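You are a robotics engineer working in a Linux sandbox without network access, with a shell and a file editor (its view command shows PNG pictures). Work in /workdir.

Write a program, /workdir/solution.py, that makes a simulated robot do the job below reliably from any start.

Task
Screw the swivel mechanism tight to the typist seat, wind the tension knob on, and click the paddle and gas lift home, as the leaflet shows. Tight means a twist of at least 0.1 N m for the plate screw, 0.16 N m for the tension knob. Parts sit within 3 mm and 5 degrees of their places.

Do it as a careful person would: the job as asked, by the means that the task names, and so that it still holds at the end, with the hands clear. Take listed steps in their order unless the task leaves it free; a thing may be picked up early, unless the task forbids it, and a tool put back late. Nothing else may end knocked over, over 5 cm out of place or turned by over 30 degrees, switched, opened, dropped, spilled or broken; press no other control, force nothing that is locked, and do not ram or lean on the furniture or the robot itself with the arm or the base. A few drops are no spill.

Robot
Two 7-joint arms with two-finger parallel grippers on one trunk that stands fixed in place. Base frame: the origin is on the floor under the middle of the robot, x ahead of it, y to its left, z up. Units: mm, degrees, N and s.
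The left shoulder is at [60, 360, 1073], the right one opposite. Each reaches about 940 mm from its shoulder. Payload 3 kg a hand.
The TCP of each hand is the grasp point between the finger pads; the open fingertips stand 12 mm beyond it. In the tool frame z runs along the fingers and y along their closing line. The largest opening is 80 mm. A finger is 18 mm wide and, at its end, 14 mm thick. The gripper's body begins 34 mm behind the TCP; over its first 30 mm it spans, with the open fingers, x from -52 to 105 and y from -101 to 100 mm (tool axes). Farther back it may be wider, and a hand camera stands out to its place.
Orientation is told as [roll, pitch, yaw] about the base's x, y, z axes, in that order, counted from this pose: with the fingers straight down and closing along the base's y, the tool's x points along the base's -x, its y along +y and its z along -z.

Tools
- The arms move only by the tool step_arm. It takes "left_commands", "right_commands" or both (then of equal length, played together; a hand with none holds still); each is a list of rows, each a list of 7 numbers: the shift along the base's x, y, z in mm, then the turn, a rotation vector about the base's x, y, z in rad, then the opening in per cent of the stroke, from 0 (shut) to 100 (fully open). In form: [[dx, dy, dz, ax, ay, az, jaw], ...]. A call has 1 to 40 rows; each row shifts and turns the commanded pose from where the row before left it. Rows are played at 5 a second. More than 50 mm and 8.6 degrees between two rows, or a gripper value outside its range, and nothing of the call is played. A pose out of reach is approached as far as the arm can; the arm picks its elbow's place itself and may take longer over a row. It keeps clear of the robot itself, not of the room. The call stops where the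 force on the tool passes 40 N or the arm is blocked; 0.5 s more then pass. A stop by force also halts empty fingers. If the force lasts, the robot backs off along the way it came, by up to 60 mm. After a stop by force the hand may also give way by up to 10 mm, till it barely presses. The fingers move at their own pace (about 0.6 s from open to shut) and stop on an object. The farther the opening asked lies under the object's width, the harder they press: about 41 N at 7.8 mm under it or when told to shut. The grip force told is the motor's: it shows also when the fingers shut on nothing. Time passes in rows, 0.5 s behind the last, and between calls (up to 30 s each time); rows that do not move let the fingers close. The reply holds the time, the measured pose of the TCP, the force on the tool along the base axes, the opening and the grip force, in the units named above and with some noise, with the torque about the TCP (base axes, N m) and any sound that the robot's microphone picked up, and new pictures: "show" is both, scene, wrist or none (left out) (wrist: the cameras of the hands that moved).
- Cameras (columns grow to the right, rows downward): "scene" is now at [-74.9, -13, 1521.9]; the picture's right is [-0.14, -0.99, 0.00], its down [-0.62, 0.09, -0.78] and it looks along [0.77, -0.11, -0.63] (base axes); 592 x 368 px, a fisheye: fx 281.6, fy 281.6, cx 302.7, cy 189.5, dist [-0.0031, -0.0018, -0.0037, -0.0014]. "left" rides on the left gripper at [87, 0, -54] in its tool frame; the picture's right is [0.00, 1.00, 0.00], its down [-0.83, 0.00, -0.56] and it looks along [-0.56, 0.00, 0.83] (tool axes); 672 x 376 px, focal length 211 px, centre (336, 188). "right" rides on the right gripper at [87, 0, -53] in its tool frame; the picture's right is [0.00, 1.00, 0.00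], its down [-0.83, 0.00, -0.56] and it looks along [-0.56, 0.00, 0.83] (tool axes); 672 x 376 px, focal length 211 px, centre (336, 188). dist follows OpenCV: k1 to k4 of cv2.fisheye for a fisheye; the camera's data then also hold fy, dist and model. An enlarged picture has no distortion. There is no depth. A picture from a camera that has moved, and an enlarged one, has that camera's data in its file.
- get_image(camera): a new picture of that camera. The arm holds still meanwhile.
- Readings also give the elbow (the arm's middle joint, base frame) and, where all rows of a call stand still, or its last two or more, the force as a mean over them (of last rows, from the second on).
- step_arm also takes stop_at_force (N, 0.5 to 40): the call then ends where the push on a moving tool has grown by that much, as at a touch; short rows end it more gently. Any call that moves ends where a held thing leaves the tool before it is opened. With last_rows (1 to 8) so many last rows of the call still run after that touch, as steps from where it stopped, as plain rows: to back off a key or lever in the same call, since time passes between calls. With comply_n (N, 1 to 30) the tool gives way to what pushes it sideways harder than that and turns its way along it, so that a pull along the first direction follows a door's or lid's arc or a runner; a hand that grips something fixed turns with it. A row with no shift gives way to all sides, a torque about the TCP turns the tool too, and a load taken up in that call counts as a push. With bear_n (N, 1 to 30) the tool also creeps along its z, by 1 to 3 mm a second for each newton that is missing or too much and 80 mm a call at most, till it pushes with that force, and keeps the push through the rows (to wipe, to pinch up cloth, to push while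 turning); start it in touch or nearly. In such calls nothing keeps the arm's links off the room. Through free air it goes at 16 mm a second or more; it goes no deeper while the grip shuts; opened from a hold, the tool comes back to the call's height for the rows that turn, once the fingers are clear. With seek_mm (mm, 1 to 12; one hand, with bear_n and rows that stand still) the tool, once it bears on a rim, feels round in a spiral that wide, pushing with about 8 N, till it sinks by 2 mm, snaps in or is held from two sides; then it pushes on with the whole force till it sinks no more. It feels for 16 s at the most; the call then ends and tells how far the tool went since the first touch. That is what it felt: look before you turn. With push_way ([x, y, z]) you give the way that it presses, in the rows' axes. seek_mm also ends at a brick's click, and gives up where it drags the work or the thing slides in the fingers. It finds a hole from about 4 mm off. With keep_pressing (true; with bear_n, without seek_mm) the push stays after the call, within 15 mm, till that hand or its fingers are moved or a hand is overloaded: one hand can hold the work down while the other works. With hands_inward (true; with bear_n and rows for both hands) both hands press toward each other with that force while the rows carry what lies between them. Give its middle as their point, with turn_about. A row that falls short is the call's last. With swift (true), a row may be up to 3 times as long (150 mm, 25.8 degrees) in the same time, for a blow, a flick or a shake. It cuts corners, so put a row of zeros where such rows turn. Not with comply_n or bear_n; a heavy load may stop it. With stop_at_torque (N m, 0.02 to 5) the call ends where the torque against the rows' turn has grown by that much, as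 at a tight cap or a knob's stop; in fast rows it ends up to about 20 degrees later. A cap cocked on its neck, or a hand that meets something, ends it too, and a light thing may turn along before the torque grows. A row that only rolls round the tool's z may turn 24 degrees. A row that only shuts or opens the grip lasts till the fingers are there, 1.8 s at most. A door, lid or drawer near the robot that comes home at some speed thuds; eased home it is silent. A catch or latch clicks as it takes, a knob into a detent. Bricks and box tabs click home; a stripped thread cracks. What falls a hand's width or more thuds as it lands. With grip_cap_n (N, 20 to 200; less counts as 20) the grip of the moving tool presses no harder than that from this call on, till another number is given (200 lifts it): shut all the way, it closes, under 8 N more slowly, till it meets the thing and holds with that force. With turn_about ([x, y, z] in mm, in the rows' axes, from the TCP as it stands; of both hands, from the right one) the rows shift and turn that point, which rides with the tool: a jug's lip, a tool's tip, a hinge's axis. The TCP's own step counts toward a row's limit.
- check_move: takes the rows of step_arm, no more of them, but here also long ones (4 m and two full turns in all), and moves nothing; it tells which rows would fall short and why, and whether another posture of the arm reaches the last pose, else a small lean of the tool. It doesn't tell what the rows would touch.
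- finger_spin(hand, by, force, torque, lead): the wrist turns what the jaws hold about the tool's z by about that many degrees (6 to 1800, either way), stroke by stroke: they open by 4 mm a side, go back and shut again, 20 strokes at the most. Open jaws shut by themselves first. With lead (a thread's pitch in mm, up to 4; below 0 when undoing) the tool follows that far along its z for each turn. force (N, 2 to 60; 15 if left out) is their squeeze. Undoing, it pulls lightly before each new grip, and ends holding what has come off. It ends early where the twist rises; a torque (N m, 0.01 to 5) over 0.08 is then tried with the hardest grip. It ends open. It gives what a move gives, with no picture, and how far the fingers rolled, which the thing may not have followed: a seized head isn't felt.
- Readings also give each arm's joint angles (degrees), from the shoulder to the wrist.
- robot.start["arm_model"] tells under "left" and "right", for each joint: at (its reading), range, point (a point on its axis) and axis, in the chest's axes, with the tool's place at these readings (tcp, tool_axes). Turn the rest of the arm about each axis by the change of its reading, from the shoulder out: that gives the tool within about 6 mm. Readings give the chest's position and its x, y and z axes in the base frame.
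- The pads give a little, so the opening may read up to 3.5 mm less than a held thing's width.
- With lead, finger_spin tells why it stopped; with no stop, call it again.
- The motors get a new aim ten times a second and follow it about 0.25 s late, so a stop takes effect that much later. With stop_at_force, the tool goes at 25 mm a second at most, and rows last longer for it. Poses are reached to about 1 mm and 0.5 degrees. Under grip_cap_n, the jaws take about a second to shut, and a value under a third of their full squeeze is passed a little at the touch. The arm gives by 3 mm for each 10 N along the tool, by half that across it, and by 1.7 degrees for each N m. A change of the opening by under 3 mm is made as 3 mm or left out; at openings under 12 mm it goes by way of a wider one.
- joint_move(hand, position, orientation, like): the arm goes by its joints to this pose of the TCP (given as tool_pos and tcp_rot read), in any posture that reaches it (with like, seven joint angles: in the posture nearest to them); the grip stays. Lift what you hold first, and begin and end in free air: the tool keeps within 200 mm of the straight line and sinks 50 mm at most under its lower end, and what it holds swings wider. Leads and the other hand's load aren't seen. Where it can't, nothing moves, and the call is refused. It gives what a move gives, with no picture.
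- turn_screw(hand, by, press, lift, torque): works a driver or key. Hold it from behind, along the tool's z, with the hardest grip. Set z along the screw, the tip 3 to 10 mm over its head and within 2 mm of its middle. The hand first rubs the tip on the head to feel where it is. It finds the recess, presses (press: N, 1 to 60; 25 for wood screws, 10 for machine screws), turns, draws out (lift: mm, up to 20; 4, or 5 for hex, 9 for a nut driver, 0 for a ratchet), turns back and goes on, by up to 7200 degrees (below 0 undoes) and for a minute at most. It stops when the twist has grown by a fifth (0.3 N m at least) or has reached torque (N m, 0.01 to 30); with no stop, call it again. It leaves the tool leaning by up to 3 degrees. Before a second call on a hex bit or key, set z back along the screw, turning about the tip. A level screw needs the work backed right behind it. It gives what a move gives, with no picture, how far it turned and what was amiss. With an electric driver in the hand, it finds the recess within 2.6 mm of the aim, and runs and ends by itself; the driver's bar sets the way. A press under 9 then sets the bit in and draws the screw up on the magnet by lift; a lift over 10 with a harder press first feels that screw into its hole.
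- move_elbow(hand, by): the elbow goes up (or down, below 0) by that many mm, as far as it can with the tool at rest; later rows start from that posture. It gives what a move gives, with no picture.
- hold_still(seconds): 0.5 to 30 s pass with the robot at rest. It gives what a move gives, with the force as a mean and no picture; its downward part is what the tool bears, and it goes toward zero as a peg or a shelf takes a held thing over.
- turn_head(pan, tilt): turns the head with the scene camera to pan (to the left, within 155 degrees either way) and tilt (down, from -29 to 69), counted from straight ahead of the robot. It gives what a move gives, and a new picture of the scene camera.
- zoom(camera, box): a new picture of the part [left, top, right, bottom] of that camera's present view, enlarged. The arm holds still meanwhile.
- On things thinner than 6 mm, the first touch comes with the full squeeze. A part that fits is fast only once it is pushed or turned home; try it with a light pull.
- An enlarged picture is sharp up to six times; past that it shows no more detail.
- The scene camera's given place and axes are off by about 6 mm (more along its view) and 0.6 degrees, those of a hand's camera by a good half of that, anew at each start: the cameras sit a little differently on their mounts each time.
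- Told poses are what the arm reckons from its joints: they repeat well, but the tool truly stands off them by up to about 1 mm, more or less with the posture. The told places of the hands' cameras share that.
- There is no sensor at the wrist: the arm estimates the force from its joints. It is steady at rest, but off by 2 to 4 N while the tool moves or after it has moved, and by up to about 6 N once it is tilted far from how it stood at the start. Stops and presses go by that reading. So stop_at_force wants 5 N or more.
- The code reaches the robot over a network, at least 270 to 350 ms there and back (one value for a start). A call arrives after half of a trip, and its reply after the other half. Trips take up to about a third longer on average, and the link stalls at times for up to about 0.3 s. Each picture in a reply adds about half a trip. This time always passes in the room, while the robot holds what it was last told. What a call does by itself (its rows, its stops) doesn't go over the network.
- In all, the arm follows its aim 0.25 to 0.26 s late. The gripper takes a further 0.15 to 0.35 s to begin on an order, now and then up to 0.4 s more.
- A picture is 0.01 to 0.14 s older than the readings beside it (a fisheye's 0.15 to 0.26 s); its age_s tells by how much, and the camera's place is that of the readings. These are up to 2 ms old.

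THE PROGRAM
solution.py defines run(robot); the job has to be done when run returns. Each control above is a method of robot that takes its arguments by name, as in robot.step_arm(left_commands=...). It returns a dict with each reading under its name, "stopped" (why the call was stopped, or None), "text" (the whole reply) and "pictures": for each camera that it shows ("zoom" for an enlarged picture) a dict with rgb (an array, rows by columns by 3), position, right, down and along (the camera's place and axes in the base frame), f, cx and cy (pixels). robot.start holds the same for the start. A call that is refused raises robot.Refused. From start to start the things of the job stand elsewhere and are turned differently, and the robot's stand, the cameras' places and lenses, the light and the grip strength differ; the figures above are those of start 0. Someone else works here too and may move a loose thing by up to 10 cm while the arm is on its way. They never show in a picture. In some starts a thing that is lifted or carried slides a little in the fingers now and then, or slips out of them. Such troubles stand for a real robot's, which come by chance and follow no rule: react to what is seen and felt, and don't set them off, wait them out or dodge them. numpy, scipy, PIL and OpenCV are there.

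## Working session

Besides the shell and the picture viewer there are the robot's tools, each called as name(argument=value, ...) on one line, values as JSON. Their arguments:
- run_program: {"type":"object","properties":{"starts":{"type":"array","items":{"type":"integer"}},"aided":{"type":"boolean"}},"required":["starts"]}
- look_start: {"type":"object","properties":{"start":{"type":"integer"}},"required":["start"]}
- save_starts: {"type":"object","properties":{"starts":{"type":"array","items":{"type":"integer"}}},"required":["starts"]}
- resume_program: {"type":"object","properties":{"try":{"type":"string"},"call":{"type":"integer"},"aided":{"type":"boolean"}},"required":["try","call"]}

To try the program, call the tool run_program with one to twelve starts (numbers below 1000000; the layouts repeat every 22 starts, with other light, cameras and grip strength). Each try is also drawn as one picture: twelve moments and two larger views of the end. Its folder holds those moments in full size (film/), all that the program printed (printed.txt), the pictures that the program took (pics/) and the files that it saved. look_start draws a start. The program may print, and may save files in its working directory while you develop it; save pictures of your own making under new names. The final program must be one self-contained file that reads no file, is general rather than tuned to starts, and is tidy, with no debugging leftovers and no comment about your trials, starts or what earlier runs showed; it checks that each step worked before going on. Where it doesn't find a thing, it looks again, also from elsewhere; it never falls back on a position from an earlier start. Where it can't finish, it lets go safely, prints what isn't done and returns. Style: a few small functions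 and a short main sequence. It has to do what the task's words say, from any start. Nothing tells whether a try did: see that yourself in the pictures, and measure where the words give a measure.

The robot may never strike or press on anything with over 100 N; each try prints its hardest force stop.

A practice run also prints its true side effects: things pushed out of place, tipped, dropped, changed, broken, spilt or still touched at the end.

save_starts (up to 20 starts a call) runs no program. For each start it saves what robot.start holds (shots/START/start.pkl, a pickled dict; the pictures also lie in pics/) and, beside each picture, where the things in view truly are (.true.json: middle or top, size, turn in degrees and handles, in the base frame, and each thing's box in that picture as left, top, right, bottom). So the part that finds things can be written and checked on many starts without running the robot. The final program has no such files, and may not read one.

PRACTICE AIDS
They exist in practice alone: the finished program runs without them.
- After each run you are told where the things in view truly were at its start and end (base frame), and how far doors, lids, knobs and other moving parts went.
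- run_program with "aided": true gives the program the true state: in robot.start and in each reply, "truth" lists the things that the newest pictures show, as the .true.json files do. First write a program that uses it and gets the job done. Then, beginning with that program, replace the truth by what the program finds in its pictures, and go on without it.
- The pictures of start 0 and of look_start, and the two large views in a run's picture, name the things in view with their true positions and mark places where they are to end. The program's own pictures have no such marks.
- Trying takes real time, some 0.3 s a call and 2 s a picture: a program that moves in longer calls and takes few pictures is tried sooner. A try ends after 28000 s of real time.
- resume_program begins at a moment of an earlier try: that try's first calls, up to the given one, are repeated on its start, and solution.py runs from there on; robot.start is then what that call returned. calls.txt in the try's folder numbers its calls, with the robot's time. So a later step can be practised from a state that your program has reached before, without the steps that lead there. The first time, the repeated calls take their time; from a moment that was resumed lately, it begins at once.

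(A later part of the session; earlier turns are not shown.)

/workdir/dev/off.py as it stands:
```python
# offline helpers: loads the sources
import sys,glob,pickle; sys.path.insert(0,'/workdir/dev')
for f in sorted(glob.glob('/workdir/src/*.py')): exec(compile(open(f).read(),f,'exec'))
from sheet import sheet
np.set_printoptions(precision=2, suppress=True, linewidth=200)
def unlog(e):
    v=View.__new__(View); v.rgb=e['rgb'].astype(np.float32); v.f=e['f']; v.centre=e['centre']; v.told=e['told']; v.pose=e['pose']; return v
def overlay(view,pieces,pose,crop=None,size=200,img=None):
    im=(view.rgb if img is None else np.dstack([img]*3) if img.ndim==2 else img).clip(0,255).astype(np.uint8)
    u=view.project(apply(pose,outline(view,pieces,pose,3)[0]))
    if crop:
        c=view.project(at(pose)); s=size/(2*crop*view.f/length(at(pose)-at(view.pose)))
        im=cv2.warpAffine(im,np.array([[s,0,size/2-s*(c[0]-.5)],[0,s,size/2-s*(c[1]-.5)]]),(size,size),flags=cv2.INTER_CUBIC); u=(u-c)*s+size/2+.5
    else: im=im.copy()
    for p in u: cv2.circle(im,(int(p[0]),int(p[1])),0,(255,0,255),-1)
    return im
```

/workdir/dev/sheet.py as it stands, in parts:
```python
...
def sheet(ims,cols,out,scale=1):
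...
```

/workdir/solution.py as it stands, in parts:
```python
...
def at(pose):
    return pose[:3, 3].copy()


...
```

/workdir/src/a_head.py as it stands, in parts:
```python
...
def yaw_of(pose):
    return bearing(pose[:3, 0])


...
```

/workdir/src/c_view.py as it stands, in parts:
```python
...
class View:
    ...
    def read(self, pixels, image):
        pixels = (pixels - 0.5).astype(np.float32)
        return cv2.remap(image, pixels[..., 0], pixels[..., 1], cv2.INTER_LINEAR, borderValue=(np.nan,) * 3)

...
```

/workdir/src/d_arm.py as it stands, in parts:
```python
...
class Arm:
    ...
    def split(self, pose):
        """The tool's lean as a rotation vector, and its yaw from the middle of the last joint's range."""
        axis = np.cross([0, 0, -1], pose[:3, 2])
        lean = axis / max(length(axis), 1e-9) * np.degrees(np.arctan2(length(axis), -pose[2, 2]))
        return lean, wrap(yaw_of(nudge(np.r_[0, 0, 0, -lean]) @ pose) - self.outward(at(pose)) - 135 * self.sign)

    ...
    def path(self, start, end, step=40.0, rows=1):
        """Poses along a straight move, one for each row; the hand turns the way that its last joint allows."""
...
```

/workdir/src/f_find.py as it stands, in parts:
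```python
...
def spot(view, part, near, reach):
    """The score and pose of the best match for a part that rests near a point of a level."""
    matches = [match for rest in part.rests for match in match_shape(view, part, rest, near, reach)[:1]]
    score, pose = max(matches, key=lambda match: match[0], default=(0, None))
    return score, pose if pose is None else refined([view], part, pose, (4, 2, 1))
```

View /workdir/start0/pics/000_scene.png

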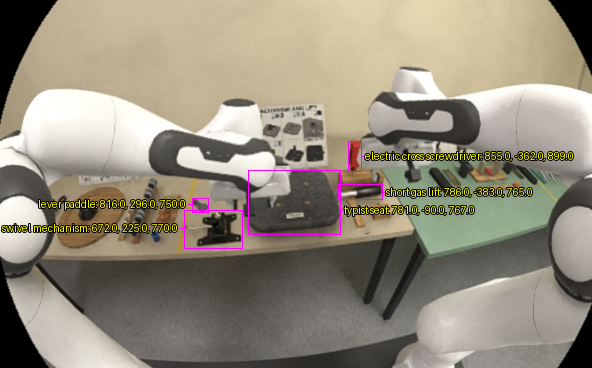

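```bash
cd /workdir && ls runs my shots/0 shots/0/pics && cat shots/0/pics/*scene.true.json | python3 -c "
import json,sys
d=json.load(sys.stdin)
for t in (d if isinstance(d,list) else d.get('things',d)): print(json.dumps(t)[:420])"; for f in e10 e11 e13 e14 e16 e17 e18; do echo "--- $f"; cat dev/$f.py; done
```

```text
my:
a.png
b.png
scenes.png

runs:
002_start0
003_start0
004_start0
005_start0
006_start0
007_start2
007_start3
008_start2
008_start3
009_start1
009_start2
010_start1
011_start1
012_start0
012_start8
012_start9
013_start0
014_start0
015_start0
016_start0
017_start0
018_start0
019_start0
020_start5
021_start5

shots/0:
pics
start.pkl

shots/0/pics:
000_left.json
000_left.png
000_left.true.json
000_right.json
000_right.png
000_right.true.json
000_scene.json
000_scene.png
000_scene.true.json
{"name": "typist seat", "centre": [781.0, -90.0, 767.0], "size": [349.0, 324.0, 55.0], "yaw": -90.0, "tilt": 0, "foot_top_z": [740.0, 795.0], "box": [248, 170, 340, 234]}
{"name": "swivel mechanism", "centre": [672.0, 225.0, 770.0], "size": [216.0, 148.0, 60.0], "yaw": 93.0, "tilt": 0, "foot_top_z": [740.0, 800.0], "box": [184, 210, 242, 248]}
{"name": "plate screw", "centre": [659.0, -526.0, 744.0], "size": [11.0, 11.0, 18.0], "yaw": -157.0, "tilt": 77, "foot_top_z": [737.0, 752.0]}
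{"name": "plate screw", "centre": [725.0, -443.0, 744.0], "size": [11.0, 11.0, 18.0], "yaw": 134.0, "tilt": 78, "foot_top_z": [736.0, 753.0]}
{"name": "plate screw", "centre": [579.0, -351.0, 744.0], "size": [11.0, 11.0, 18.0], "yaw": -137.0, "tilt": 78, "foot_top_z": [736.0, 753.0]}
{"name": "plate screw", "centre": [584.0, -174.0, 744.0], "size": [11.0, 11.0, 18.0], "yaw": -163.0, "tilt": 78, "foot_top_z": [736.0, 753.0]}
{"name": "tension knob", "centre": [833.0, 153.0, 754.0], "size": [40.0, 40.0, 29.0], "yaw": 145.0, "tilt": 0, "foot_top_z": [740.0, 769.0]}
{"name": "lever paddle", "centre": [816.0, 296.0, 750.0], "size": [83.0, 41.0, 20.0], "yaw": -133.0, "tilt": 0, "foot_top_z": [740.0, 760.0], "box": [192, 198, 208, 212]}
{"name": "short gas lift", "centre": [786.0, -383.0, 765.0], "size": [50.0, 50.0, 195.0], "yaw": 2.0, "tilt": 91, "foot_top_z": [731.0, 799.0], "box": [338, 184, 382, 199]}
{"name": "electric cross screwdriver", "centre": [855.0, -362.0, 899.0], "size": [42.0, 42.0, 134.0], "yaw": -90.0, "tilt": 0, "foot_top_z": [832.0, 966.0], "box": [348, 141, 361, 171]}
--- e10
def run(robot):
    R=dict(robot.start); left,right=Arm(robot,'left',R),Arm(robot,'right',R)
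    left.move(hand_at((350,450,1150),180))
    T=truth(robot); seat=level(*[t for t in T if t['name']=='typist seat'][0]['centre'][:2],795,[t for t in T if t['name']=='typist seat'][0]['yaw'])
    seat=calib(right,seat); a=right
    p=np.array([579,-351,740.])
    a.move(hand_at(p+[0,0,200],180)); a.move(look_pose(p,150,180,15))
    v=keep(a.shoot(p,25),'bench'); screw,sc,sh=screw_in(v,p,15); draw(v,'bench',SCREW,screw); print(at(screw),sc,sh)
    head=bearing(screw[:3,2]); print('head dir',head)
    g=hand_at([*apply(screw,[0,0,0])[:2],740+FINGERTIP+1.2],head)
    a.opening=26; a.move(shift(z=60)@g,shift(z=5)@g); a.move(g,step=2); show(a,'down')
    print('w',a.grip(0,grip_cap_n=20)); show(a,'grip')
    a.move(shift(z=110)@g); draw(keep(a.shoot(apply(a.pose,[0,0,6]),20),'held'),'held')
    spot=apply(seat,[-90,-162+30,0]); out=yaw_of(seat)-90
    d=hand_at(spot+[0,0,FINGERTIP+1.6],out)
    a.move(shift(z=55)@d,shift(z=5)@d); a.move(d,step=2); show(a,'lay'); a.grip(26)
    a.move(shift(z=60)@d)
    a.move(look_pose(spot,130,out,15))
    v=keep(a.shoot(spot,25),'seat'); screw,sc,sh=screw_in(v,spot,15); draw(v,'seat',SCREW,screw); print(at(screw),spot,sc,sh)
    head=bearing(screw[:3,2]); print('head dir',head)
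    lean=72
    hand=hand_at((0,0,0),head+180,-lean)
    g=shift(*at(screw)[:2],spot[2]+1.2)@shift(*-apply(hand,[-9,0,12.5]))@hand@shift(z=3)
    g[2,3]=spot[2]+1.2-apply(hand,[-9,0,12.5])[2]
    a.move(hand_at(spot+[-50,0,150],head+180,0)); show(a,'turned')
    a.move(shift(-50,0,80)@g); show(a,'leaned')
    a.move(shift(z=25)@g); show(a,'over')
    v=keep(a.shoot(at(screw),20),'over'); draw(v,'over',SCREW,screw)
    a.move(shift(z=4)@g,step=5); print(a.feel(g)); show(a,'at')
    v=keep(a.shoot(at(screw),20),'at'); draw(v,'at',SCREW,screw)
    print('w',a.grip(0,grip_cap_n=200)); show(a,'grip')
    inhand=inverse(a.pose)@screw; print(inhand)
    v=keep(a.shoot(at(screw),20),'gripped'); draw(v,'gripped',SCREW,screw)
    a.move(shift(z=100)@g)
    a.move(hand_at(spot+[50,0,80],head+180,0))
    v=keep(a.shoot(apply(a.pose@inhand,[0,0,-5]),20),'held2'); draw(v,'held2',SCREW,a.pose@inhand)
    tell(robot,'plate','right')
    save(seat=seat,mount=a.mount,inhand=inhand)
--- e11
def run(robot):
    left,a,S=resume(robot,'/tmp/s013.pkl'); seat=S['seat']; a.mount=S['mount']; inhand=S['inhand']; a.opening=0
    hole=apply(seat,HOLES[0]); print(hole)
    a.move(hand_at(hole+[0,0,50],0))
    v=keep(a.shoot(apply(a.pose@inhand,[0,0,-5]),20),'held')
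    P=a.pose
    def place(x): return P@shift(x[0],x[1],x[2])@turn('y',x[3])@turn('x',x[4])
    x,sh=fit_outline([(v,np.log(v.gold().clip(0)+30))],SCREW,place,(-5,0,8.3,-174,0),(2,1.5,1,.6,.4)); print(x,sh)
    draw(v,'held',SCREW,place(x)); inhand=inverse(P)@place(x)
    lean=-(180+x[3])
    h=hand_at((0,0,0),0,lean); print((h@inhand)[:3,2])
    if (h@inhand)[2,2]<.999: h=hand_at((0,0,0),0,-lean); print((h@inhand)[:3,2])
    g=shift(*hole-apply(h@inhand,[0,0,-SCREW_TIP]))@h
    a.move(shift(z=10)@g); a.settle(shift(z=1)@g); show(a,'over')
    v=keep(a.shoot(hole,20),'over'); draw(v,'over',SCREW,a.pose@inhand,[hole])
    for k in range(7):
        a.move(shift(z=-k)@g); show(a,f'{k}')
        if a.force[2]>6: break
    v=keep(a.shoot(hole,20),'in'); draw(v,'in',SCREW,a.pose@inhand,[hole])
    a.grip(22); v=keep(a.shoot(hole,20),'free'); draw(v,'free',marks=[hole]); tell(robot,'plate','right')
    a.move(shift(z=20)@a.aim)
    v=keep(a.shoot(hole,20),'free2'); draw(v,'free2',marks=[hole])
    save(seat=seat,mount=a.mount,inhand=inhand)
--- e13
def run(robot):
    left,a,S=resume(robot,'/tmp/s013.pkl'); seat=S['seat']; a.mount=S['mount']; a.opening=22
    hole=apply(seat,HOLES[0])
    def tq(tag):
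        r=a.call('hold_still',seconds=.5)
        print(tag,r['right_tcp_rot'][2],r['right_torque'],r['right_contact_force'],a.width,r['right_gripper_force'],[t['yaw'] for t in truth(robot,'plate','right')])
    g=hand_at([*at(a.pose)[:2],808.6],180+45); a.move(g); tq('open')
    a.grip(0); tq('shut')
    for k in range(1,9):
        a.move(g@turn('z',4*k),step=2); tq(k)
    g=g@turn('z',32)
    for k in range(1,9):
        a.move(g@turn('z',-5*k),step=2); tq(-k)
    a.grip(22); tq('open')
--- e14
def run(robot):
    left,a,S=resume(robot,'/tmp/s013.pkl'); seat=S['seat']; a.mount=S['mount']; a.opening=80
    d=np.array([855,-360,900.])
    for t in truth(robot):
        if 'driver' in t['name'] or 'bar' in t['name']: print(t)
    a.move(shift(z=200)@a.aim)
    for k,(p,dist,yaw,lean) in enumerate(((d,260,180,-30),(d,260,130,-20),(d,260,230,-20),(d+[0,0,66],190,180,-5),(d+[0,0,66],190,100,0),(d+[0,0,66],190,260,0))):
        g=look_pose(p,dist,yaw,lean); g2=g.copy(); g2[2,3]=1060
        print(at(g),a.stretch(g))
        h=a.aim.copy(); h[2,3]=1060
        a.play(a.path(a.aim,h)+a.path(h,g2)+a.path(g2,g))
        draw(keep(a.shoot(p,130 if k<3 else 60),'drv'),'drv',marks=[d+[0,0,66]])
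--- e16
def run(robot):
    left,a,S=resume(robot,'/tmp/s018.pkl'); seat=S['seat']; a.mount=S['mount']; a.opening=0
    hole=apply(seat,HOLES[0])
    def st(tag,r):
        T=truth(robot,None,'right')
        print(tag,r['clock'],at(a.pose),a.force,r['right_torque'],[(t.get('now'),t['centre'],t.get('yaw')) for t in T if 'shaft' in t['name'] or (t['name']=='plate screw' and t['tilt']<30)]); brief(r)
    g=a.aim
    for k in range(1,14):
        r=a.play([shift(z=-k)@g]*3); st(k,r)
        if k%4==0: draw(a.shoot(hole+[0,0,10],30),'drv')
        if a.force[2]>20: break
--- e17
def run(robot):
    R=dict(robot.start); left,right=Arm(robot,'left',R),Arm(robot,'right',R)
    right.move(hand_at((350,-450,1150),180)); left.move(hand_at((350,450,1150),180))
    T={t['name']:t for t in truth(robot)}; t=T['typist seat']; seat0=level(*t['centre'][:2],795,t['yaw'])
    def views(a,name,half,specs):
        p=np.array(T[name]['centre'],float)
        for dist,yaw,lean in specs:
            g=look_pose(p,dist,yaw,lean)
            if a.stretch(g)>712: print('skip',name,dist,yaw,lean); continue
            up=lambda g:shift(z=max(0,1000-g[2,3]))@g
            a.play(a.path(a.aim,up(a.aim))+a.path(up(a.aim),up(g))+a.path(up(g),g))
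            keep(a.shoot(p,half),name,truth=T[name])
    seat=calib(left,seat0)
    views(left,'swivel mechanism',125,((260,180,25),(260,90,10),(260,270,10),(260,180,-20),(260,100,-20),(260,260,-20),(260,0,0)))
    views(left,'tension knob',40,((200,180,30),(200,180,10),(200,240,20),(200,120,20)))
    views(left,'lever paddle',55,((200,180,34),(200,180,5),(200,240,20),(200,120,20),(200,240,0),(200,120,0)))
    left.move(shift(z=100)@left.aim,hand_at((350,450,1150),180))
    seat=calib(right,seat0)
    views(right,'short gas lift',120,((330,180,30),(330,180,10),(330,240,10),(330,120,10)))
    right.move(hand_at((350,-450,1150),180))
    save(seat=seat,left=left.mount,right=right.mount,T=T)
--- e18
def run(robot):
    left,right,S=resume(robot,'/tmp/s020.pkl'); seat=S['seat']
    for a in (left,right):
        az=bearing(at(seat)-a.shoulder)
        for dist,ds in ((200,(-130,0,130)),(120,(130,0,-130))):
            for d in ds:
                a.move(aimed(at(seat),dist,20,az,180-135*a.sign-d)); keep(a.shoot(at(seat),105),'spin',side=a.side,tcp=a.pose)
        keep(a.shoot(apply(a.pose,[0,0,3]),30),'fingers',side=a.side,tcp=a.pose,w=a.width)
        for r in (0,-60):
            p=at(seat)+r*np.array([np.cos(np.radians(az)),np.sin(np.radians(az)),0])
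            g=hand_at(p+[0,0,12],az+180)
            a.opening=20
            a.move(shift(z=30)@g,shift(z=7)@g); f0=a.force; print(a.feel(shift(z=-7)@g),at(a.pose),a.force-f0,a.readings['clock']); brief(a.readings)
            if r==0: keep(a.shoot(apply(a.pose,[0,0,3]),30),'fingers',side=a.side,tcp=a.pose,w=a.width)
            a.move(shift(z=30)@g)
        a.move(shift(z=150)@g,hand_at((350,450*a.sign,1150),180))
```

```bash
cd /workdir && ls runs/00[2-6]*/pics runs/020_start5 | head -100; cat dev/sheet.py; cat dev/t3.py
```

```text
runs/002_start0/pics:
000_left.json
000_left.png
000_right.json
000_right.png
000_scene.json
000_scene.png
002_scene.json
002_scene.png
003_zoom.json
003_zoom.png
004_zoom.json
004_zoom.png
005_zoom.json
005_zoom.png
007_left.json
007_left.png
008_zoom.json
008_zoom.png
010_zoom.json
010_zoom.png
011_zoom.json
011_zoom.png

runs/003_start0/pics:
000_left.json
000_left.png
000_right.json
000_right.png
000_scene.json
000_scene.png

runs/004_start0/pics:
000_left.json
000_left.png
000_right.json
000_right.png
000_scene.json
000_scene.png
005_zoom.json
005_zoom.png
006_zoom.json
006_zoom.png
007_zoom.json
007_zoom.png
008_zoom.json
008_zoom.png
012_zoom.json
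012_zoom.png
014_zoom.json
014_zoom.png
017_zoom.json
017_zoom.png
020_zoom.json
020_zoom.png
022_zoom.json
022_zoom.png
025_zoom.json
025_zoom.png
027_zoom.json
027_zoom.png

runs/005_start0/pics:
000_left.json
000_left.png
000_right.json
000_right.png
000_scene.json
000_scene.png
004_zoom.json
004_zoom.png
006_zoom.json
006_zoom.png
009_zoom.json
009_zoom.png
011_zoom.json
011_zoom.png
014_zoom.json
014_zoom.png
018_zoom.json
018_zoom.png
023_left.json
023_left.png
029_zoom.json
029_zoom.png

runs/006_start0/pics:
000_left.json
000_left.png
000_right.json
000_right.png
000_scene.json
000_scene.png
057_scene.json
057_scene.png

runs/020_start5:
calls.txt
film
film.png
import sys,pickle,numpy as np,cv2
from PIL import Image
def sheet(ims,cols,out,scale=1):
    ims=[cv2.resize(np.ascontiguousarray(i),None,fx=scale,fy=scale,interpolation=cv2.INTER_AREA) if scale!=1 else i for i in ims]
    h=max(i.shape[0] for i in ims); w=max(i.shape[1] for i in ims)
    g=np.zeros((h*-(-len(ims)//cols),w*cols,3),np.uint8)
    for k,i in enumerate(ims):
        if i.ndim==2: i=np.dstack([i]*3)
        g[k//cols*h:k//cols*h+i.shape[0],k%cols*w:k%cols*w+i.shape[1]]=np.clip(i,0,255)
    Image.fromarray(g).save(out)
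exec(open('dev/off.py').read())
L=pickle.load(open('runs/020_start5/log.pkl','rb'))
def shapefit(sights,model,place,p0,x0,windows):
    p,x=np.array(p0,float),np.array(x0,float)
    for w in windows:
        E=[]
        for v,im in sights:
            sc=v.f/length(at(place(x))-at(v.pose)); pts,n=outline(v,model(p),place(x),5); px=v.project(apply(place(x),pts)); st=np.linspace(-w,w,41)*sc
            f=-np.gradient(v.read(px[:,None]+n[:,None]*st[:,None],blur(im,w*sc/8)),axis=1); f=length(f) if f.ndim==3 else f; k=~np.isnan(f).any(1)
            E.append((v,(px+n*st[np.nan_to_num(f).argmax(1)][:,None])[k],sc))
        def res(q):
            out=[]
            for v,e,sc in E:
                ds=[]
                for pc in model(q[:len(p)]):
                    fl=v.project(apply(place(q[len(p):]),pc)); h=fl[hull(fl)]; d=np.roll(h,-1,0)-h; nn=np.c_[d[:,1],-d[:,0]]/np.maximum(length(d),1e-9)[:,None]
                    ds.append(((e[:,None]-h[None])*nn[None]).sum(2).max(1))
                out.append(np.min(ds,0)/sc)
            return np.r_[np.concatenate(out),.1*(q-np.r_[p,x])]
        r=least_squares(res,np.r_[p,x],loss='cauchy',f_scale=w/5,diff_step=None,x_scale=1,jac='3-point'); p,x=r.x[:len(p)],r.x[len(p):]
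    print(p.round(1),x,'med',np.median(abs(r.fun)).round(2)); return p,x
ims=[]
def go(name,model,p0,place,x0,crop,skip=0,w=(4,2,1.5,1)):
    V=[unlog(e) for e in L if e['name']==name][skip:]
    p,x=shapefit([(v,v.shade()) for v in V],model,place,p0,x0,w)
    ims.extend([overlay(V[1],model(p),place(x),crop,400),overlay(V[1],model(p),place(x),crop,400,(V[1].shade()+6.5)*90)])
go('swivel mechanism',lambda p:[prism([(p[0],p[1]),(p[0],p[2]),(p[3],p[4])],0,3),prism([(p[3],p[4]),(p[3],p[5])],0,3),prism([(p[3],p[5]),(p[6],p[7]),(p[6],-p[1])],0,3),prism([(24,58),(24,-62)],3,28),lathe((18.5,28),(18.5,60),y=27)],
   (84,74,42,46,26,-28,70,-44),lambda x:level(*x),(671.76,284.57,742,88.78),130)
go('tension knob',lambda p:[lathe((p[0],0),(p[1],3),(p[1],p[2]),(p[3],p[4]))],(19,20.5,24,17,28.5),lambda x:shift(*x,741),(798,300.3),42,1)
go('lever paddle',lambda p:[prism([(p[0],-p[1]),(p[0],p[1])],0,p[2]),prism([(p[3],10),(p[4],28)],0,p[5]),prism([(p[4],28),(p[6],44),(p[7],56),(p[8],67),(8,p[9])],0,p[5])],(8.5,10,20,7.5,10,8,19,20.5,17,73),lambda x:level(x[0],x[1],741,x[2]),(913,331,90.6),80)
lift=lambda p:[lathe((p[0],0),(p[1],p[2])),lathe((p[3],p[2]),(p[3],p[4]),(p[5],p[6]))]
pl=lambda x:level(x[0],x[1],765,x[2])@turn('y',90+x[3])@shift(z=-97)
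V=[unlog(e) for e in L if e['name']=='short gas lift']
sheet(ims+[overlay(v,lift((14,14,75,25,160,23.5,193)),pl((548,-402,179,1)),None) for v in V[:2]][:0]+[cv2.resize(overlay(v,lift((14,14,75,25,160,23.5,193)),pl((548,-402,179,1)),None),(400,224)) for v in V[:2]],4,'my/a.png')
```

View /workdir/my/scenes.png

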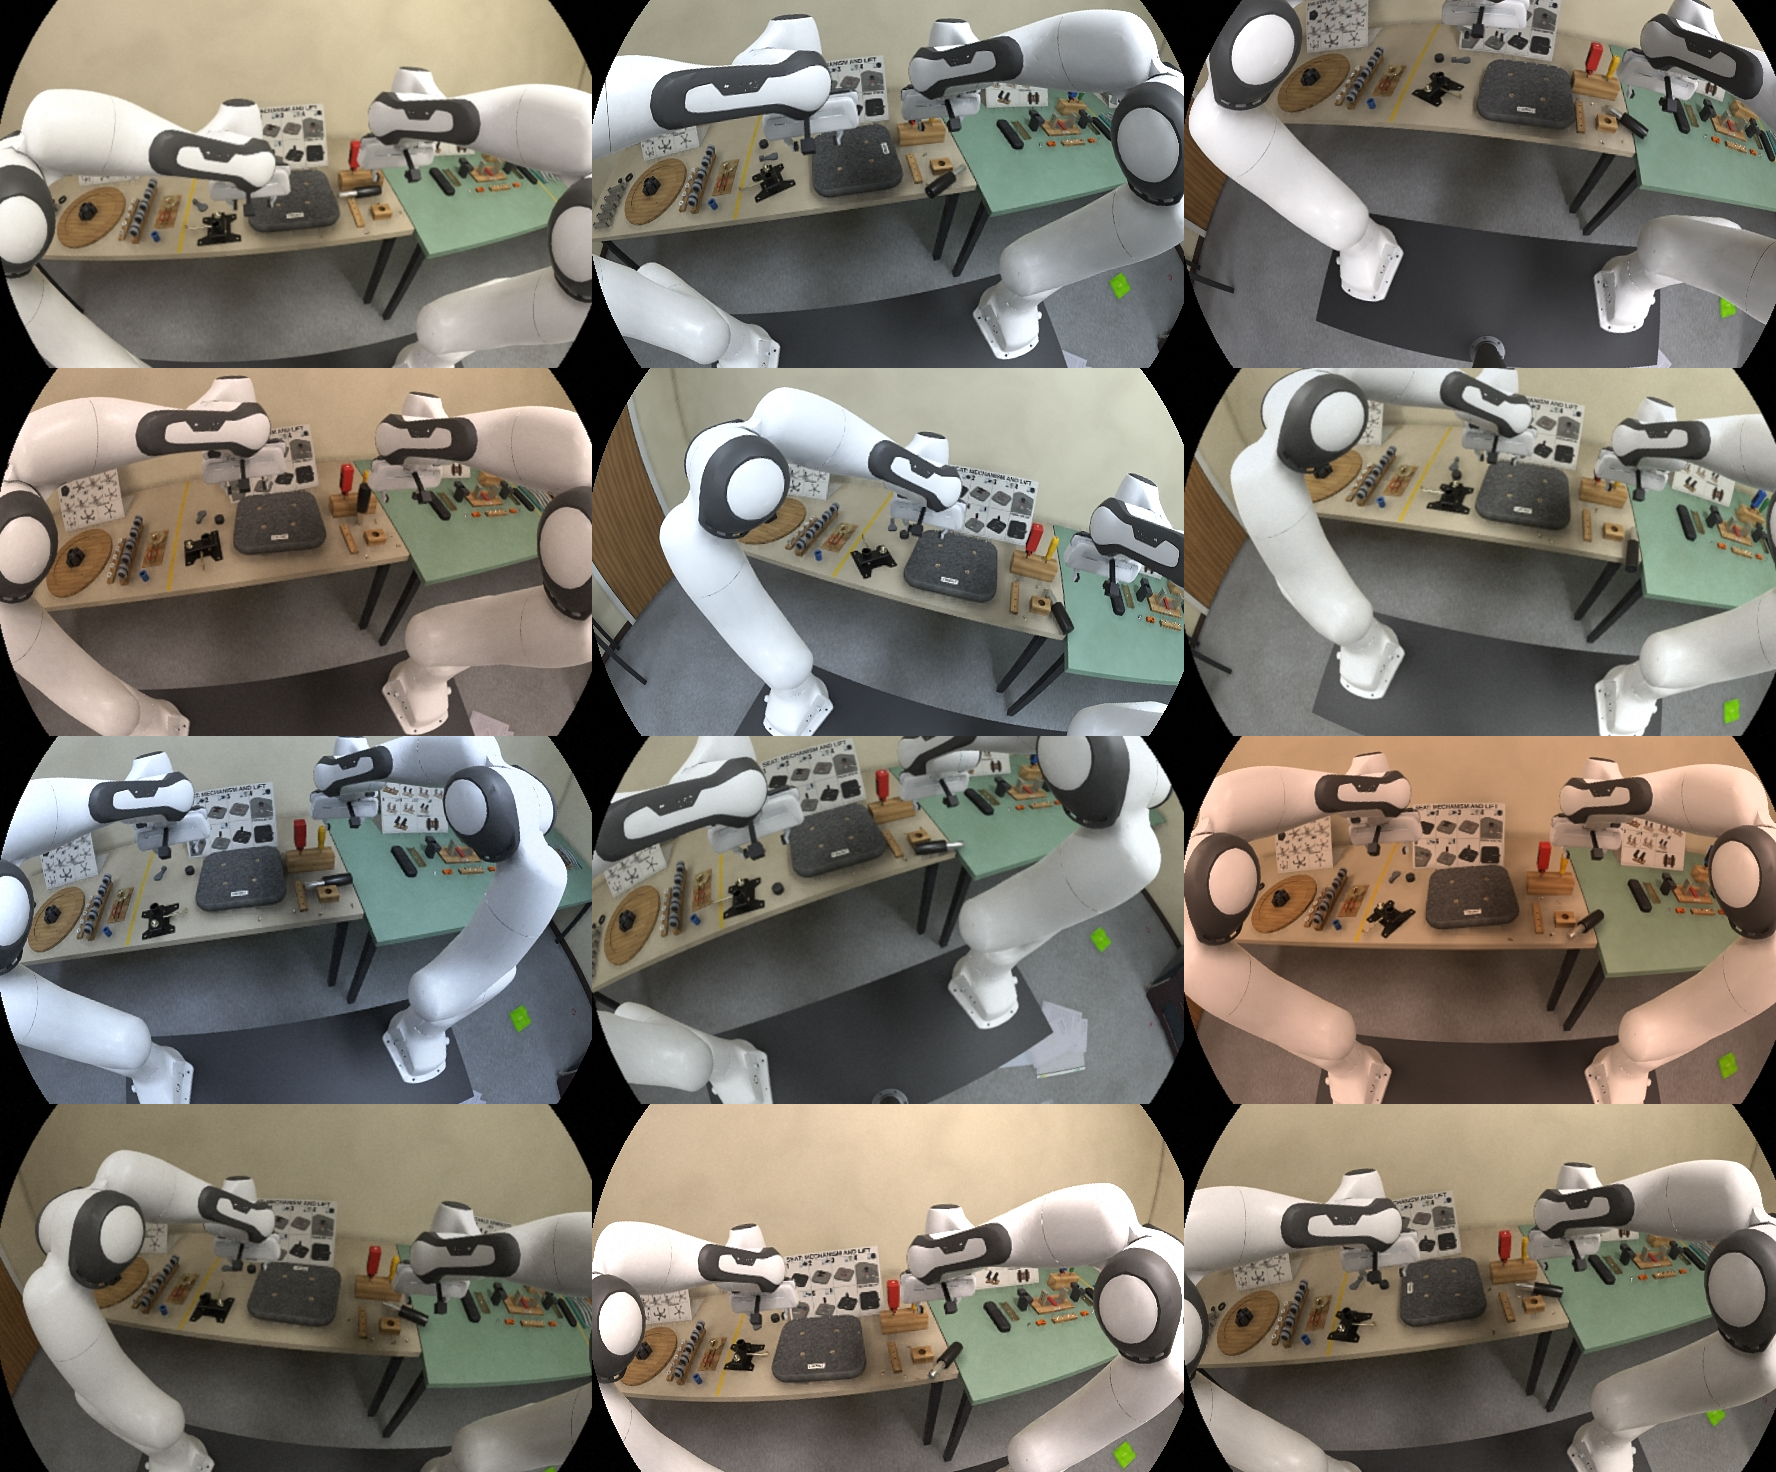

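```bash
cd /workdir && cat > /tmp/v.py <<'E'
exec(open('dev/off.py').read())
L=pickle.load(open('runs/020_start5/log.pkl','rb'))
print([(e['name'],e['rgb'].shape) for e in L])
sel=[e for e in L if e['name']=='swivel mechanism'][:4]+[e for e in L if e['name']=='tension knob'][:2]+[e for e in L if e['name']=='lever paddle'][:2]+[e for e in L if e['name']=='short gas lift'][:1]
sheet([(255*(e['rgb']/255.)**.6) for e in sel],3,'my/a.png',.85)
E
python3 /tmp/v.py
```

```text
[('swivel mechanism', (376, 672, 3)), ('swivel mechanism', (376, 672, 3)), ('swivel mechanism', (376, 672, 3)), ('swivel mechanism', (376, 672, 3)), ('swivel mechanism', (376, 672, 3)), ('swivel mechanism', (376, 672, 3)), ('swivel mechanism', (376, 672, 3)), ('tension knob', (376, 672, 3)), ('tension knob', (376, 672, 3)), ('tension knob', (376, 672, 3)), ('tension knob', (376, 672, 3)), ('lever paddle', (376, 672, 3)), ('lever paddle', (376, 672, 3)), ('lever paddle', (376, 672, 3)), ('lever paddle', (376, 672, 3)), ('short gas lift', (376, 672, 3)), ('short gas lift', (376, 672, 3)), ('short gas lift', (376, 672, 3)), ('short gas lift', (376, 672, 3))]
```

View /workdir/my/a.png

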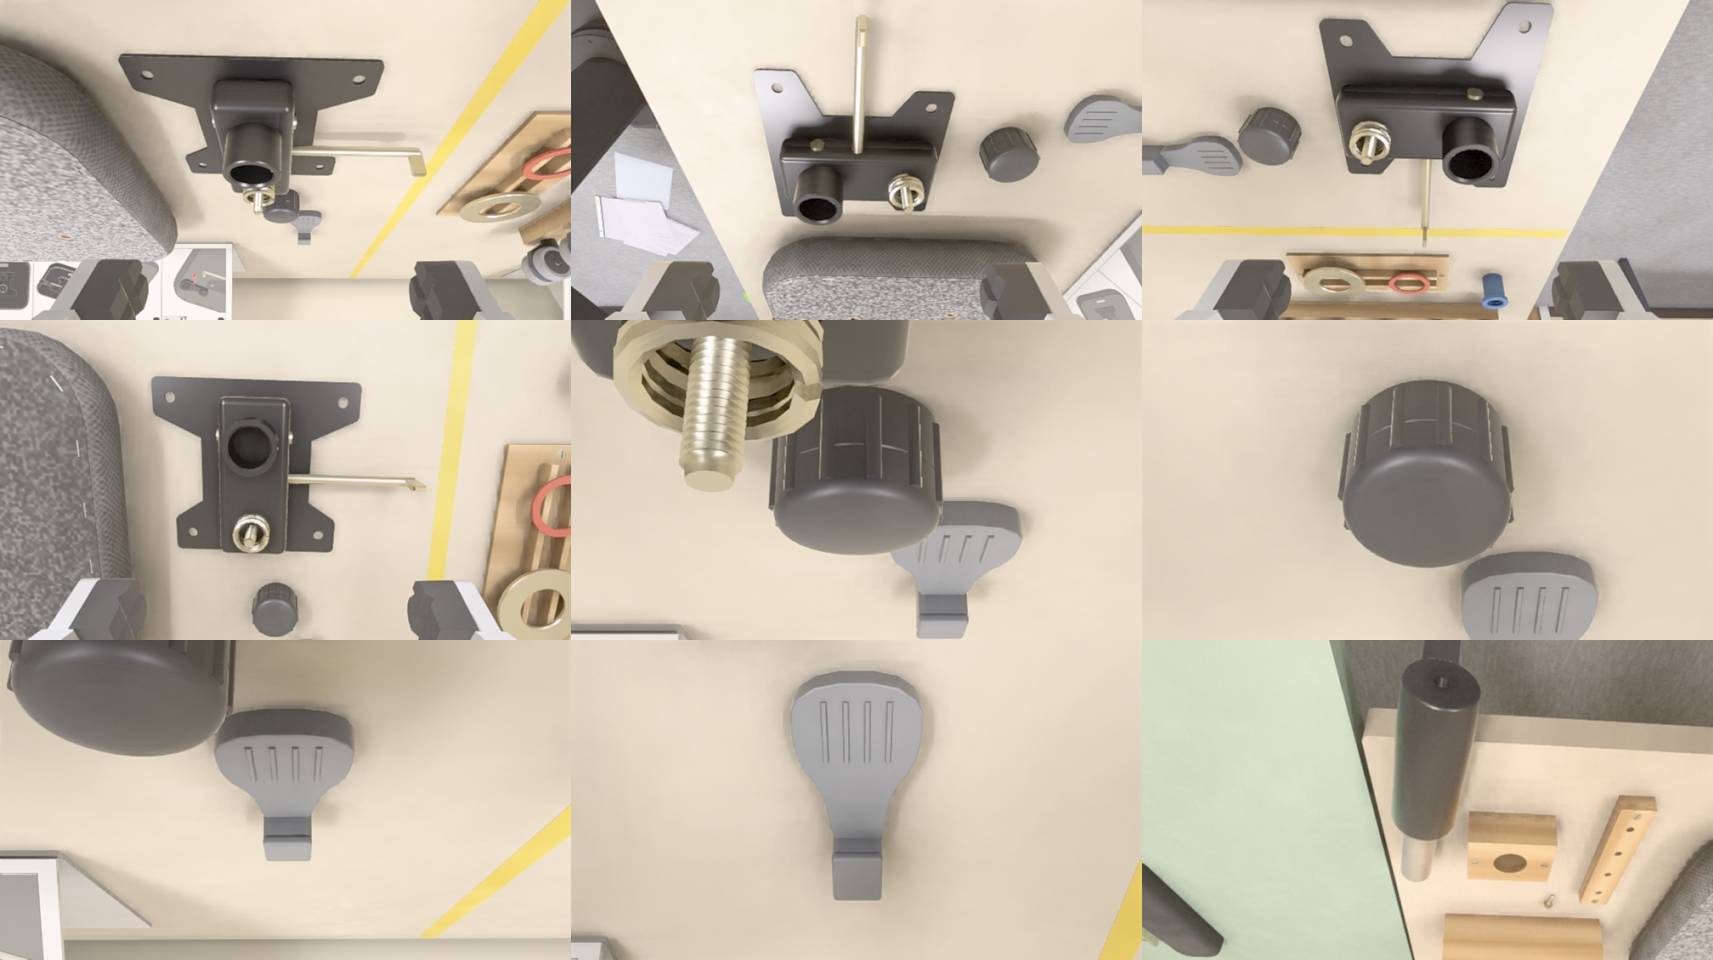

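```bash
cd /workdir && cat > dev/layouts.py <<'E'
import json,glob
def layout(k):
    out={}
    for f in glob.glob(f'/workdir/shots/{k}/pics/*.true.json'):
        d=json.load(open(f))
        for t in (d if isinstance(d,list) else d['things']): out[(t['name'],tuple(t['centre']))]=t
    return list(out.values())
if __name__=='__main__':
    for k in range(12):
        print(k,' | '.join(f"{t['name'].split()[-1][:5]} {t['centre'][0]:.0f},{t['centre'][1]:.0f} y{t['yaw']:.0f}"+(f" t{t['tilt']}" if 'lift' in t['name'] else '') for t in layout(k)))
E
python3 dev/layouts.py; for r in 013 014 015 016 017 018 019; do python3 -c "
import pickle,os
p='runs/${r}_start0/log.pkl'
print('$r',[e['name'] for e in pickle.load(open(p,'rb'))] if os.path.exists(p) else os.listdir('runs/${r}_start0'))"; done; cat dev/e15.py; head -5 runs/019_start0/calls.txt; tail -3 runs/019_start0/calls.txt | cut -c1-300
```

```text
0 seat 781,-90 y-90 | mecha 672,225 y93 | screw 659,-526 y-157 | screw 725,-443 y134 | screw 579,-351 y-137 | screw 584,-174 y-163 | knob 833,153 y145 | paddl 816,296 y-133 | lift 786,-383 y2 t91 | screw 855,-362 y-90
013 ['bench', 'held', 'seat', 'over', 'at', 'gripped', 'held2']
014 ['held', 'over', 'in', 'free', 'free2']
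015 ['before', 'at']
016 ['film', 'calls.txt', 'solution.py', 'printed.txt', 'pics', 'film.png']
017 ['drv', 'drv', 'drv', 'drv', 'drv', 'drv']
018 ['drv', 'drv', 'drv', 'drv']
019 ['d00_drv.png', 'film', 'calls.txt', 'solution.py', 'd01_drv.png', 'printed.txt', 'pics', 'film.png']
def run(robot):
    left,a,S=resume(robot,'/tmp/s013.pkl'); seat=S['seat']; a.mount=S['mount']; a.opening=64
    top=np.array([855.3,-360,966.])
    a.move(shift(z=200)@a.aim); a.move(hand_at(top+[-60,0,60],180,15)); show(a,'near')
    g=hand_at(top-[0,0,16],180,15)
    a.move(shift(z=45)@g); draw(keep(a.shoot(top,60),'drv'),'drv',marks=[top]); show(a,'over')
    a.move(g,step=10); show(a,'at'); a.grip(0,grip_cap_n=200); show(a,'grip')
    tip=apply(inverse(a.pose),top-[0,0,208])
    draw(keep(a.shoot(top-[0,0,160],60),'drv'),'drv',marks=[top-[0,0,160]])
    a.move(shift(z=80)@g,step=10); show(a,'up')
    draw(keep(a.shoot(top-[0,0,160],60),'drv'),'drv',marks=[apply(a.pose,tip)])
    hole=apply(seat,HOLES[0])
    h=hand_at((0,0,0),bearing(hole-a.shoulder)+180,15); g=shift(*hole-apply(h,tip))@h
    a.move(shift(z=60)@g); a.move(shift(z=22)@g); show(a,'over')
    draw(keep(a.shoot(hole+[0,0,20],30),'drv'),'drv',marks=[apply(a.pose,tip),hole+[0,0,12]])
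    for t in truth(robot):
        if 'driver' in t['name'] or 'bar' in t['name']: print(t)
    save(seat=seat,mount=a.mount,tip=tip)
1 3.1 s step_arm
2 3.5 s get_image
3 6.3 s step_arm
4 6.7 s zoom
5 9.6 s step_arm
93 138.6 s get_image
94 140.2 s step_arm
95 140.6 s get_imageTraceback (most recent call last):
  File "/workdir/dev/layouts.py", line 10, in <module>
    print(k,' | '.join(f"{t['name'].split()[-1][:5]} {t['centre'][0]:.0f},{t['centre'][1]:.0f} y{t['yaw']:.0f}"+(f" t{t['tilt']}" if 'lift' in t['name'] else '') for t in layout(k)))
            ~~~~~~~~~~^^^^^^^^^^^^^^^^^^^^^^^^^^^^^^^^^^^^^^^^^^^^^^^^^^^^^^^^^^^^^^^^^^^^^^^^^^^^^^^^^^^^^^^^^^^^^^^^^^^^^^^^^^^^^^^^^^^^^^^^^^^^^^^^^^^^^^^^^^^^^^^^^^^^^^^^^^^^^^^
  File "/workdir/dev/layouts.py", line 10, in <genexpr>
    print(k,' | '.join(f"{t['name'].split()[-1][:5]} {t['centre'][0]:.0f},{t['centre'][1]:.0f} y{t['yaw']:.0f}"+(f" t{t['tilt']}" if 'lift' in t['name'] else '') for t in layout(k)))
                                                                                                 ~^^^^^^^
KeyError: 'yaw'
```

```bash
cd /workdir && sed -i "s/y{t\['yaw'\]:.0f}/y{t.get('yaw',0):.0f}/" dev/layouts.py && python3 dev/layouts.py | cut -c1-330
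cat > /tmp/v.py <<'E'
exec(open('dev/off.py').read())
import time
ims=[]
for e in pickle.load(open('runs/017_start0/log.pkl','rb')):
    v=unlog(e); t=time.time()
    s,p=spot(v,DRIVER,np.array([835,-350,740.]),45); print(s,at(p),yaw_of(p),time.time()-t)
    ims.append(overlay(v,DRIVER.pieces,p))
for e in pickle.load(open('runs/018_start0/log.pkl','rb'))[1:]: ims.append(e['rgb'])
sheet(ims,3,'my/a.png',.75)
E
python3 /tmp/v.py
```

```text
0 seat 781,-90 y-90 | mecha 672,225 y93 | screw 659,-526 y-157 | screw 725,-443 y134 | screw 579,-351 y-137 | screw 584,-174 y-163 | knob 833,153 y145 | paddl 816,296 y-133 | lift 786,-383 y2 t91 | screw 855,-362 y-90
1 seat 709,-17 y2 | mecha 671,340 y111 | screw 540,-260 y-154 | knob 911,380 y124 | paddl 820,344 y-84 | lift 540,-334 y39 t91 | screw 805,-263 y-90 | o 800,-263 y0 | screw 805,-348 y-90
2 seat 707,-32 y-90 | mecha 691,297 y-117 | screw 532,-314 y-173 | screw 556,-402 y-104 | screw 725,-293 y-81 | knob 897,355 y-65 | paddl 898,259 y-80 | lift 647,-422 y-125 t91 | screw 805,-263 y-90 | screw 805,-348 y-90 | o 800,-263 y0
3 seat 768,-82 y-94 | mecha 678,225 y-172 | screw 539,-375 y-49 | screw 567,-521 y-149 | screw 714,-480 y-130 | knob 847,159 y-132 | paddl 895,248 y-10 | lift 718,-408 y-176 t0 | screw 805,-362 y-90 | screw 805,-447 y-90 | o 800,-362 y0
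4 seat 718,70 y-89 | mecha 677,403 y45 | screw 718,-317 y-177 | screw 553,-229 y162 | screw 726,-282 y-96 | screw 739,-189 y79 | knob 845,315 y-85 | paddl 904,393 y-159 | lift 605,-359 y121 t91 | screw 805,-213 y-90 | screw 805,-298 y-90
5 seat 731,9 y-90 | mecha 675,309 y88 | screw 533,-99 y-14 | screw 550,-60 y91 | screw 648,-421 y-150 | screw 726,-280 y167 | knob 801,301 y-42 | paddl 885,331 y-180 | lift 547,-404 y89 t91 | screw 805,-263 y-90 | o 800,-263 y0 | screw 805,-348 y-90 | shaft 806,-263 y0
6 seat 764,83 y-92 | mecha 618,398 y-84 | screw 554,-314 y-130 | screw 536,-191 y-97 | screw 565,-100 y-55 | screw 554,26 y-68 | knob 875,315 y-144 | paddl 901,464 y154 | lift 672,-251 y-84 t91 | screw 805,-162 y-90 | screw 805,-247 y-90 | o 800,-162 y0 | shaft 806,-162 y0
7 seat 738,-136 y-92 | mecha 622,274 y84 | screw 543,-346 y92 | screw 679,-479 y-116 | screw 549,-155 y-71 | knob 588,113 y175 | paddl 852,166 y-169 | lift 542,-484 y79 t91 | screw 805,-362 y-90 | screw 805,-447 y-90 | o 800,-362 y0
8 seat 740,69 y-84 | mecha 629,405 y145 | screw 555,-230 y-107 | screw 743,-212 y159 | screw 533,-78 y-153 | screw 726,-284 y38 | knob 878,347 y40 | paddl 897,431 y-10 | lift 583,-361 y-140 t91 | screw 805,-213 y-90 | screw 805,-298 y-90 | o 800,-213 y0 | shaft 806,-213 y0
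9 seat 752,130 y87 | mecha 672,451 y-2 | screw 565,-295 y76 | screw 648,-80 y93 | screw 557,-166 y176 | screw 547,-245 y158 | knob 900,351 y-94 | paddl 904,460 y81 | lift 687,-305 y-116 t91 | screw 805,-162 y-90 | screw 805,-247 y-90 | o 800,-162 y0 | shaft 806,-162 y0
10 seat 712,141 y-92 | mecha 717,454 y-96 | screw 680,-199 y59 | screw 569,-81 y-149 | screw 520,-197 y-174 | screw 539,-155 y-58 | knob 945,364 y-154 | paddl 921,464 y-139 | lift 566,-311 y-49 t91 | screw 805,-163 y-90 | screw 805,-248 y-90 | o 800,-163 y0 | shaft 806,-163 y0
11 seat 758,-1 y179 | mecha 645,359 y-104 | screw 524,-161 y-140 | screw 571,-403 y-58 | screw 683,-295 y-168 | knob 853,244 y52 | paddl 902,380 y149 | lift 689,-383 y-114 t91 | screw 805,-262 y-90 | screw 805,-347 y-90 | o 800,-262 y0 | shaft 806,-262 y0
1.4002877e-17 [ 793.38 -380.82  966.  ] 0.0 0.1442406177520752
0.078711234 [ 837.18 -313.02  966.  ] 0.0 0.04633498191833496
0.076682486 [ 818.  -314.2  966. ] 0.0 0.0376431941986084
0.36191282 [ 851.51 -363.19  966.  ] 0.39459719267281274 0.0627133846282959
0.7948036 [ 853.78 -358.16  966.  ] -15.084083816521018 0.07326030731201172
0.7139863 [ 851.5  -360.05  966.  ] -0.47628413394181507 0.044847965240478516
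```

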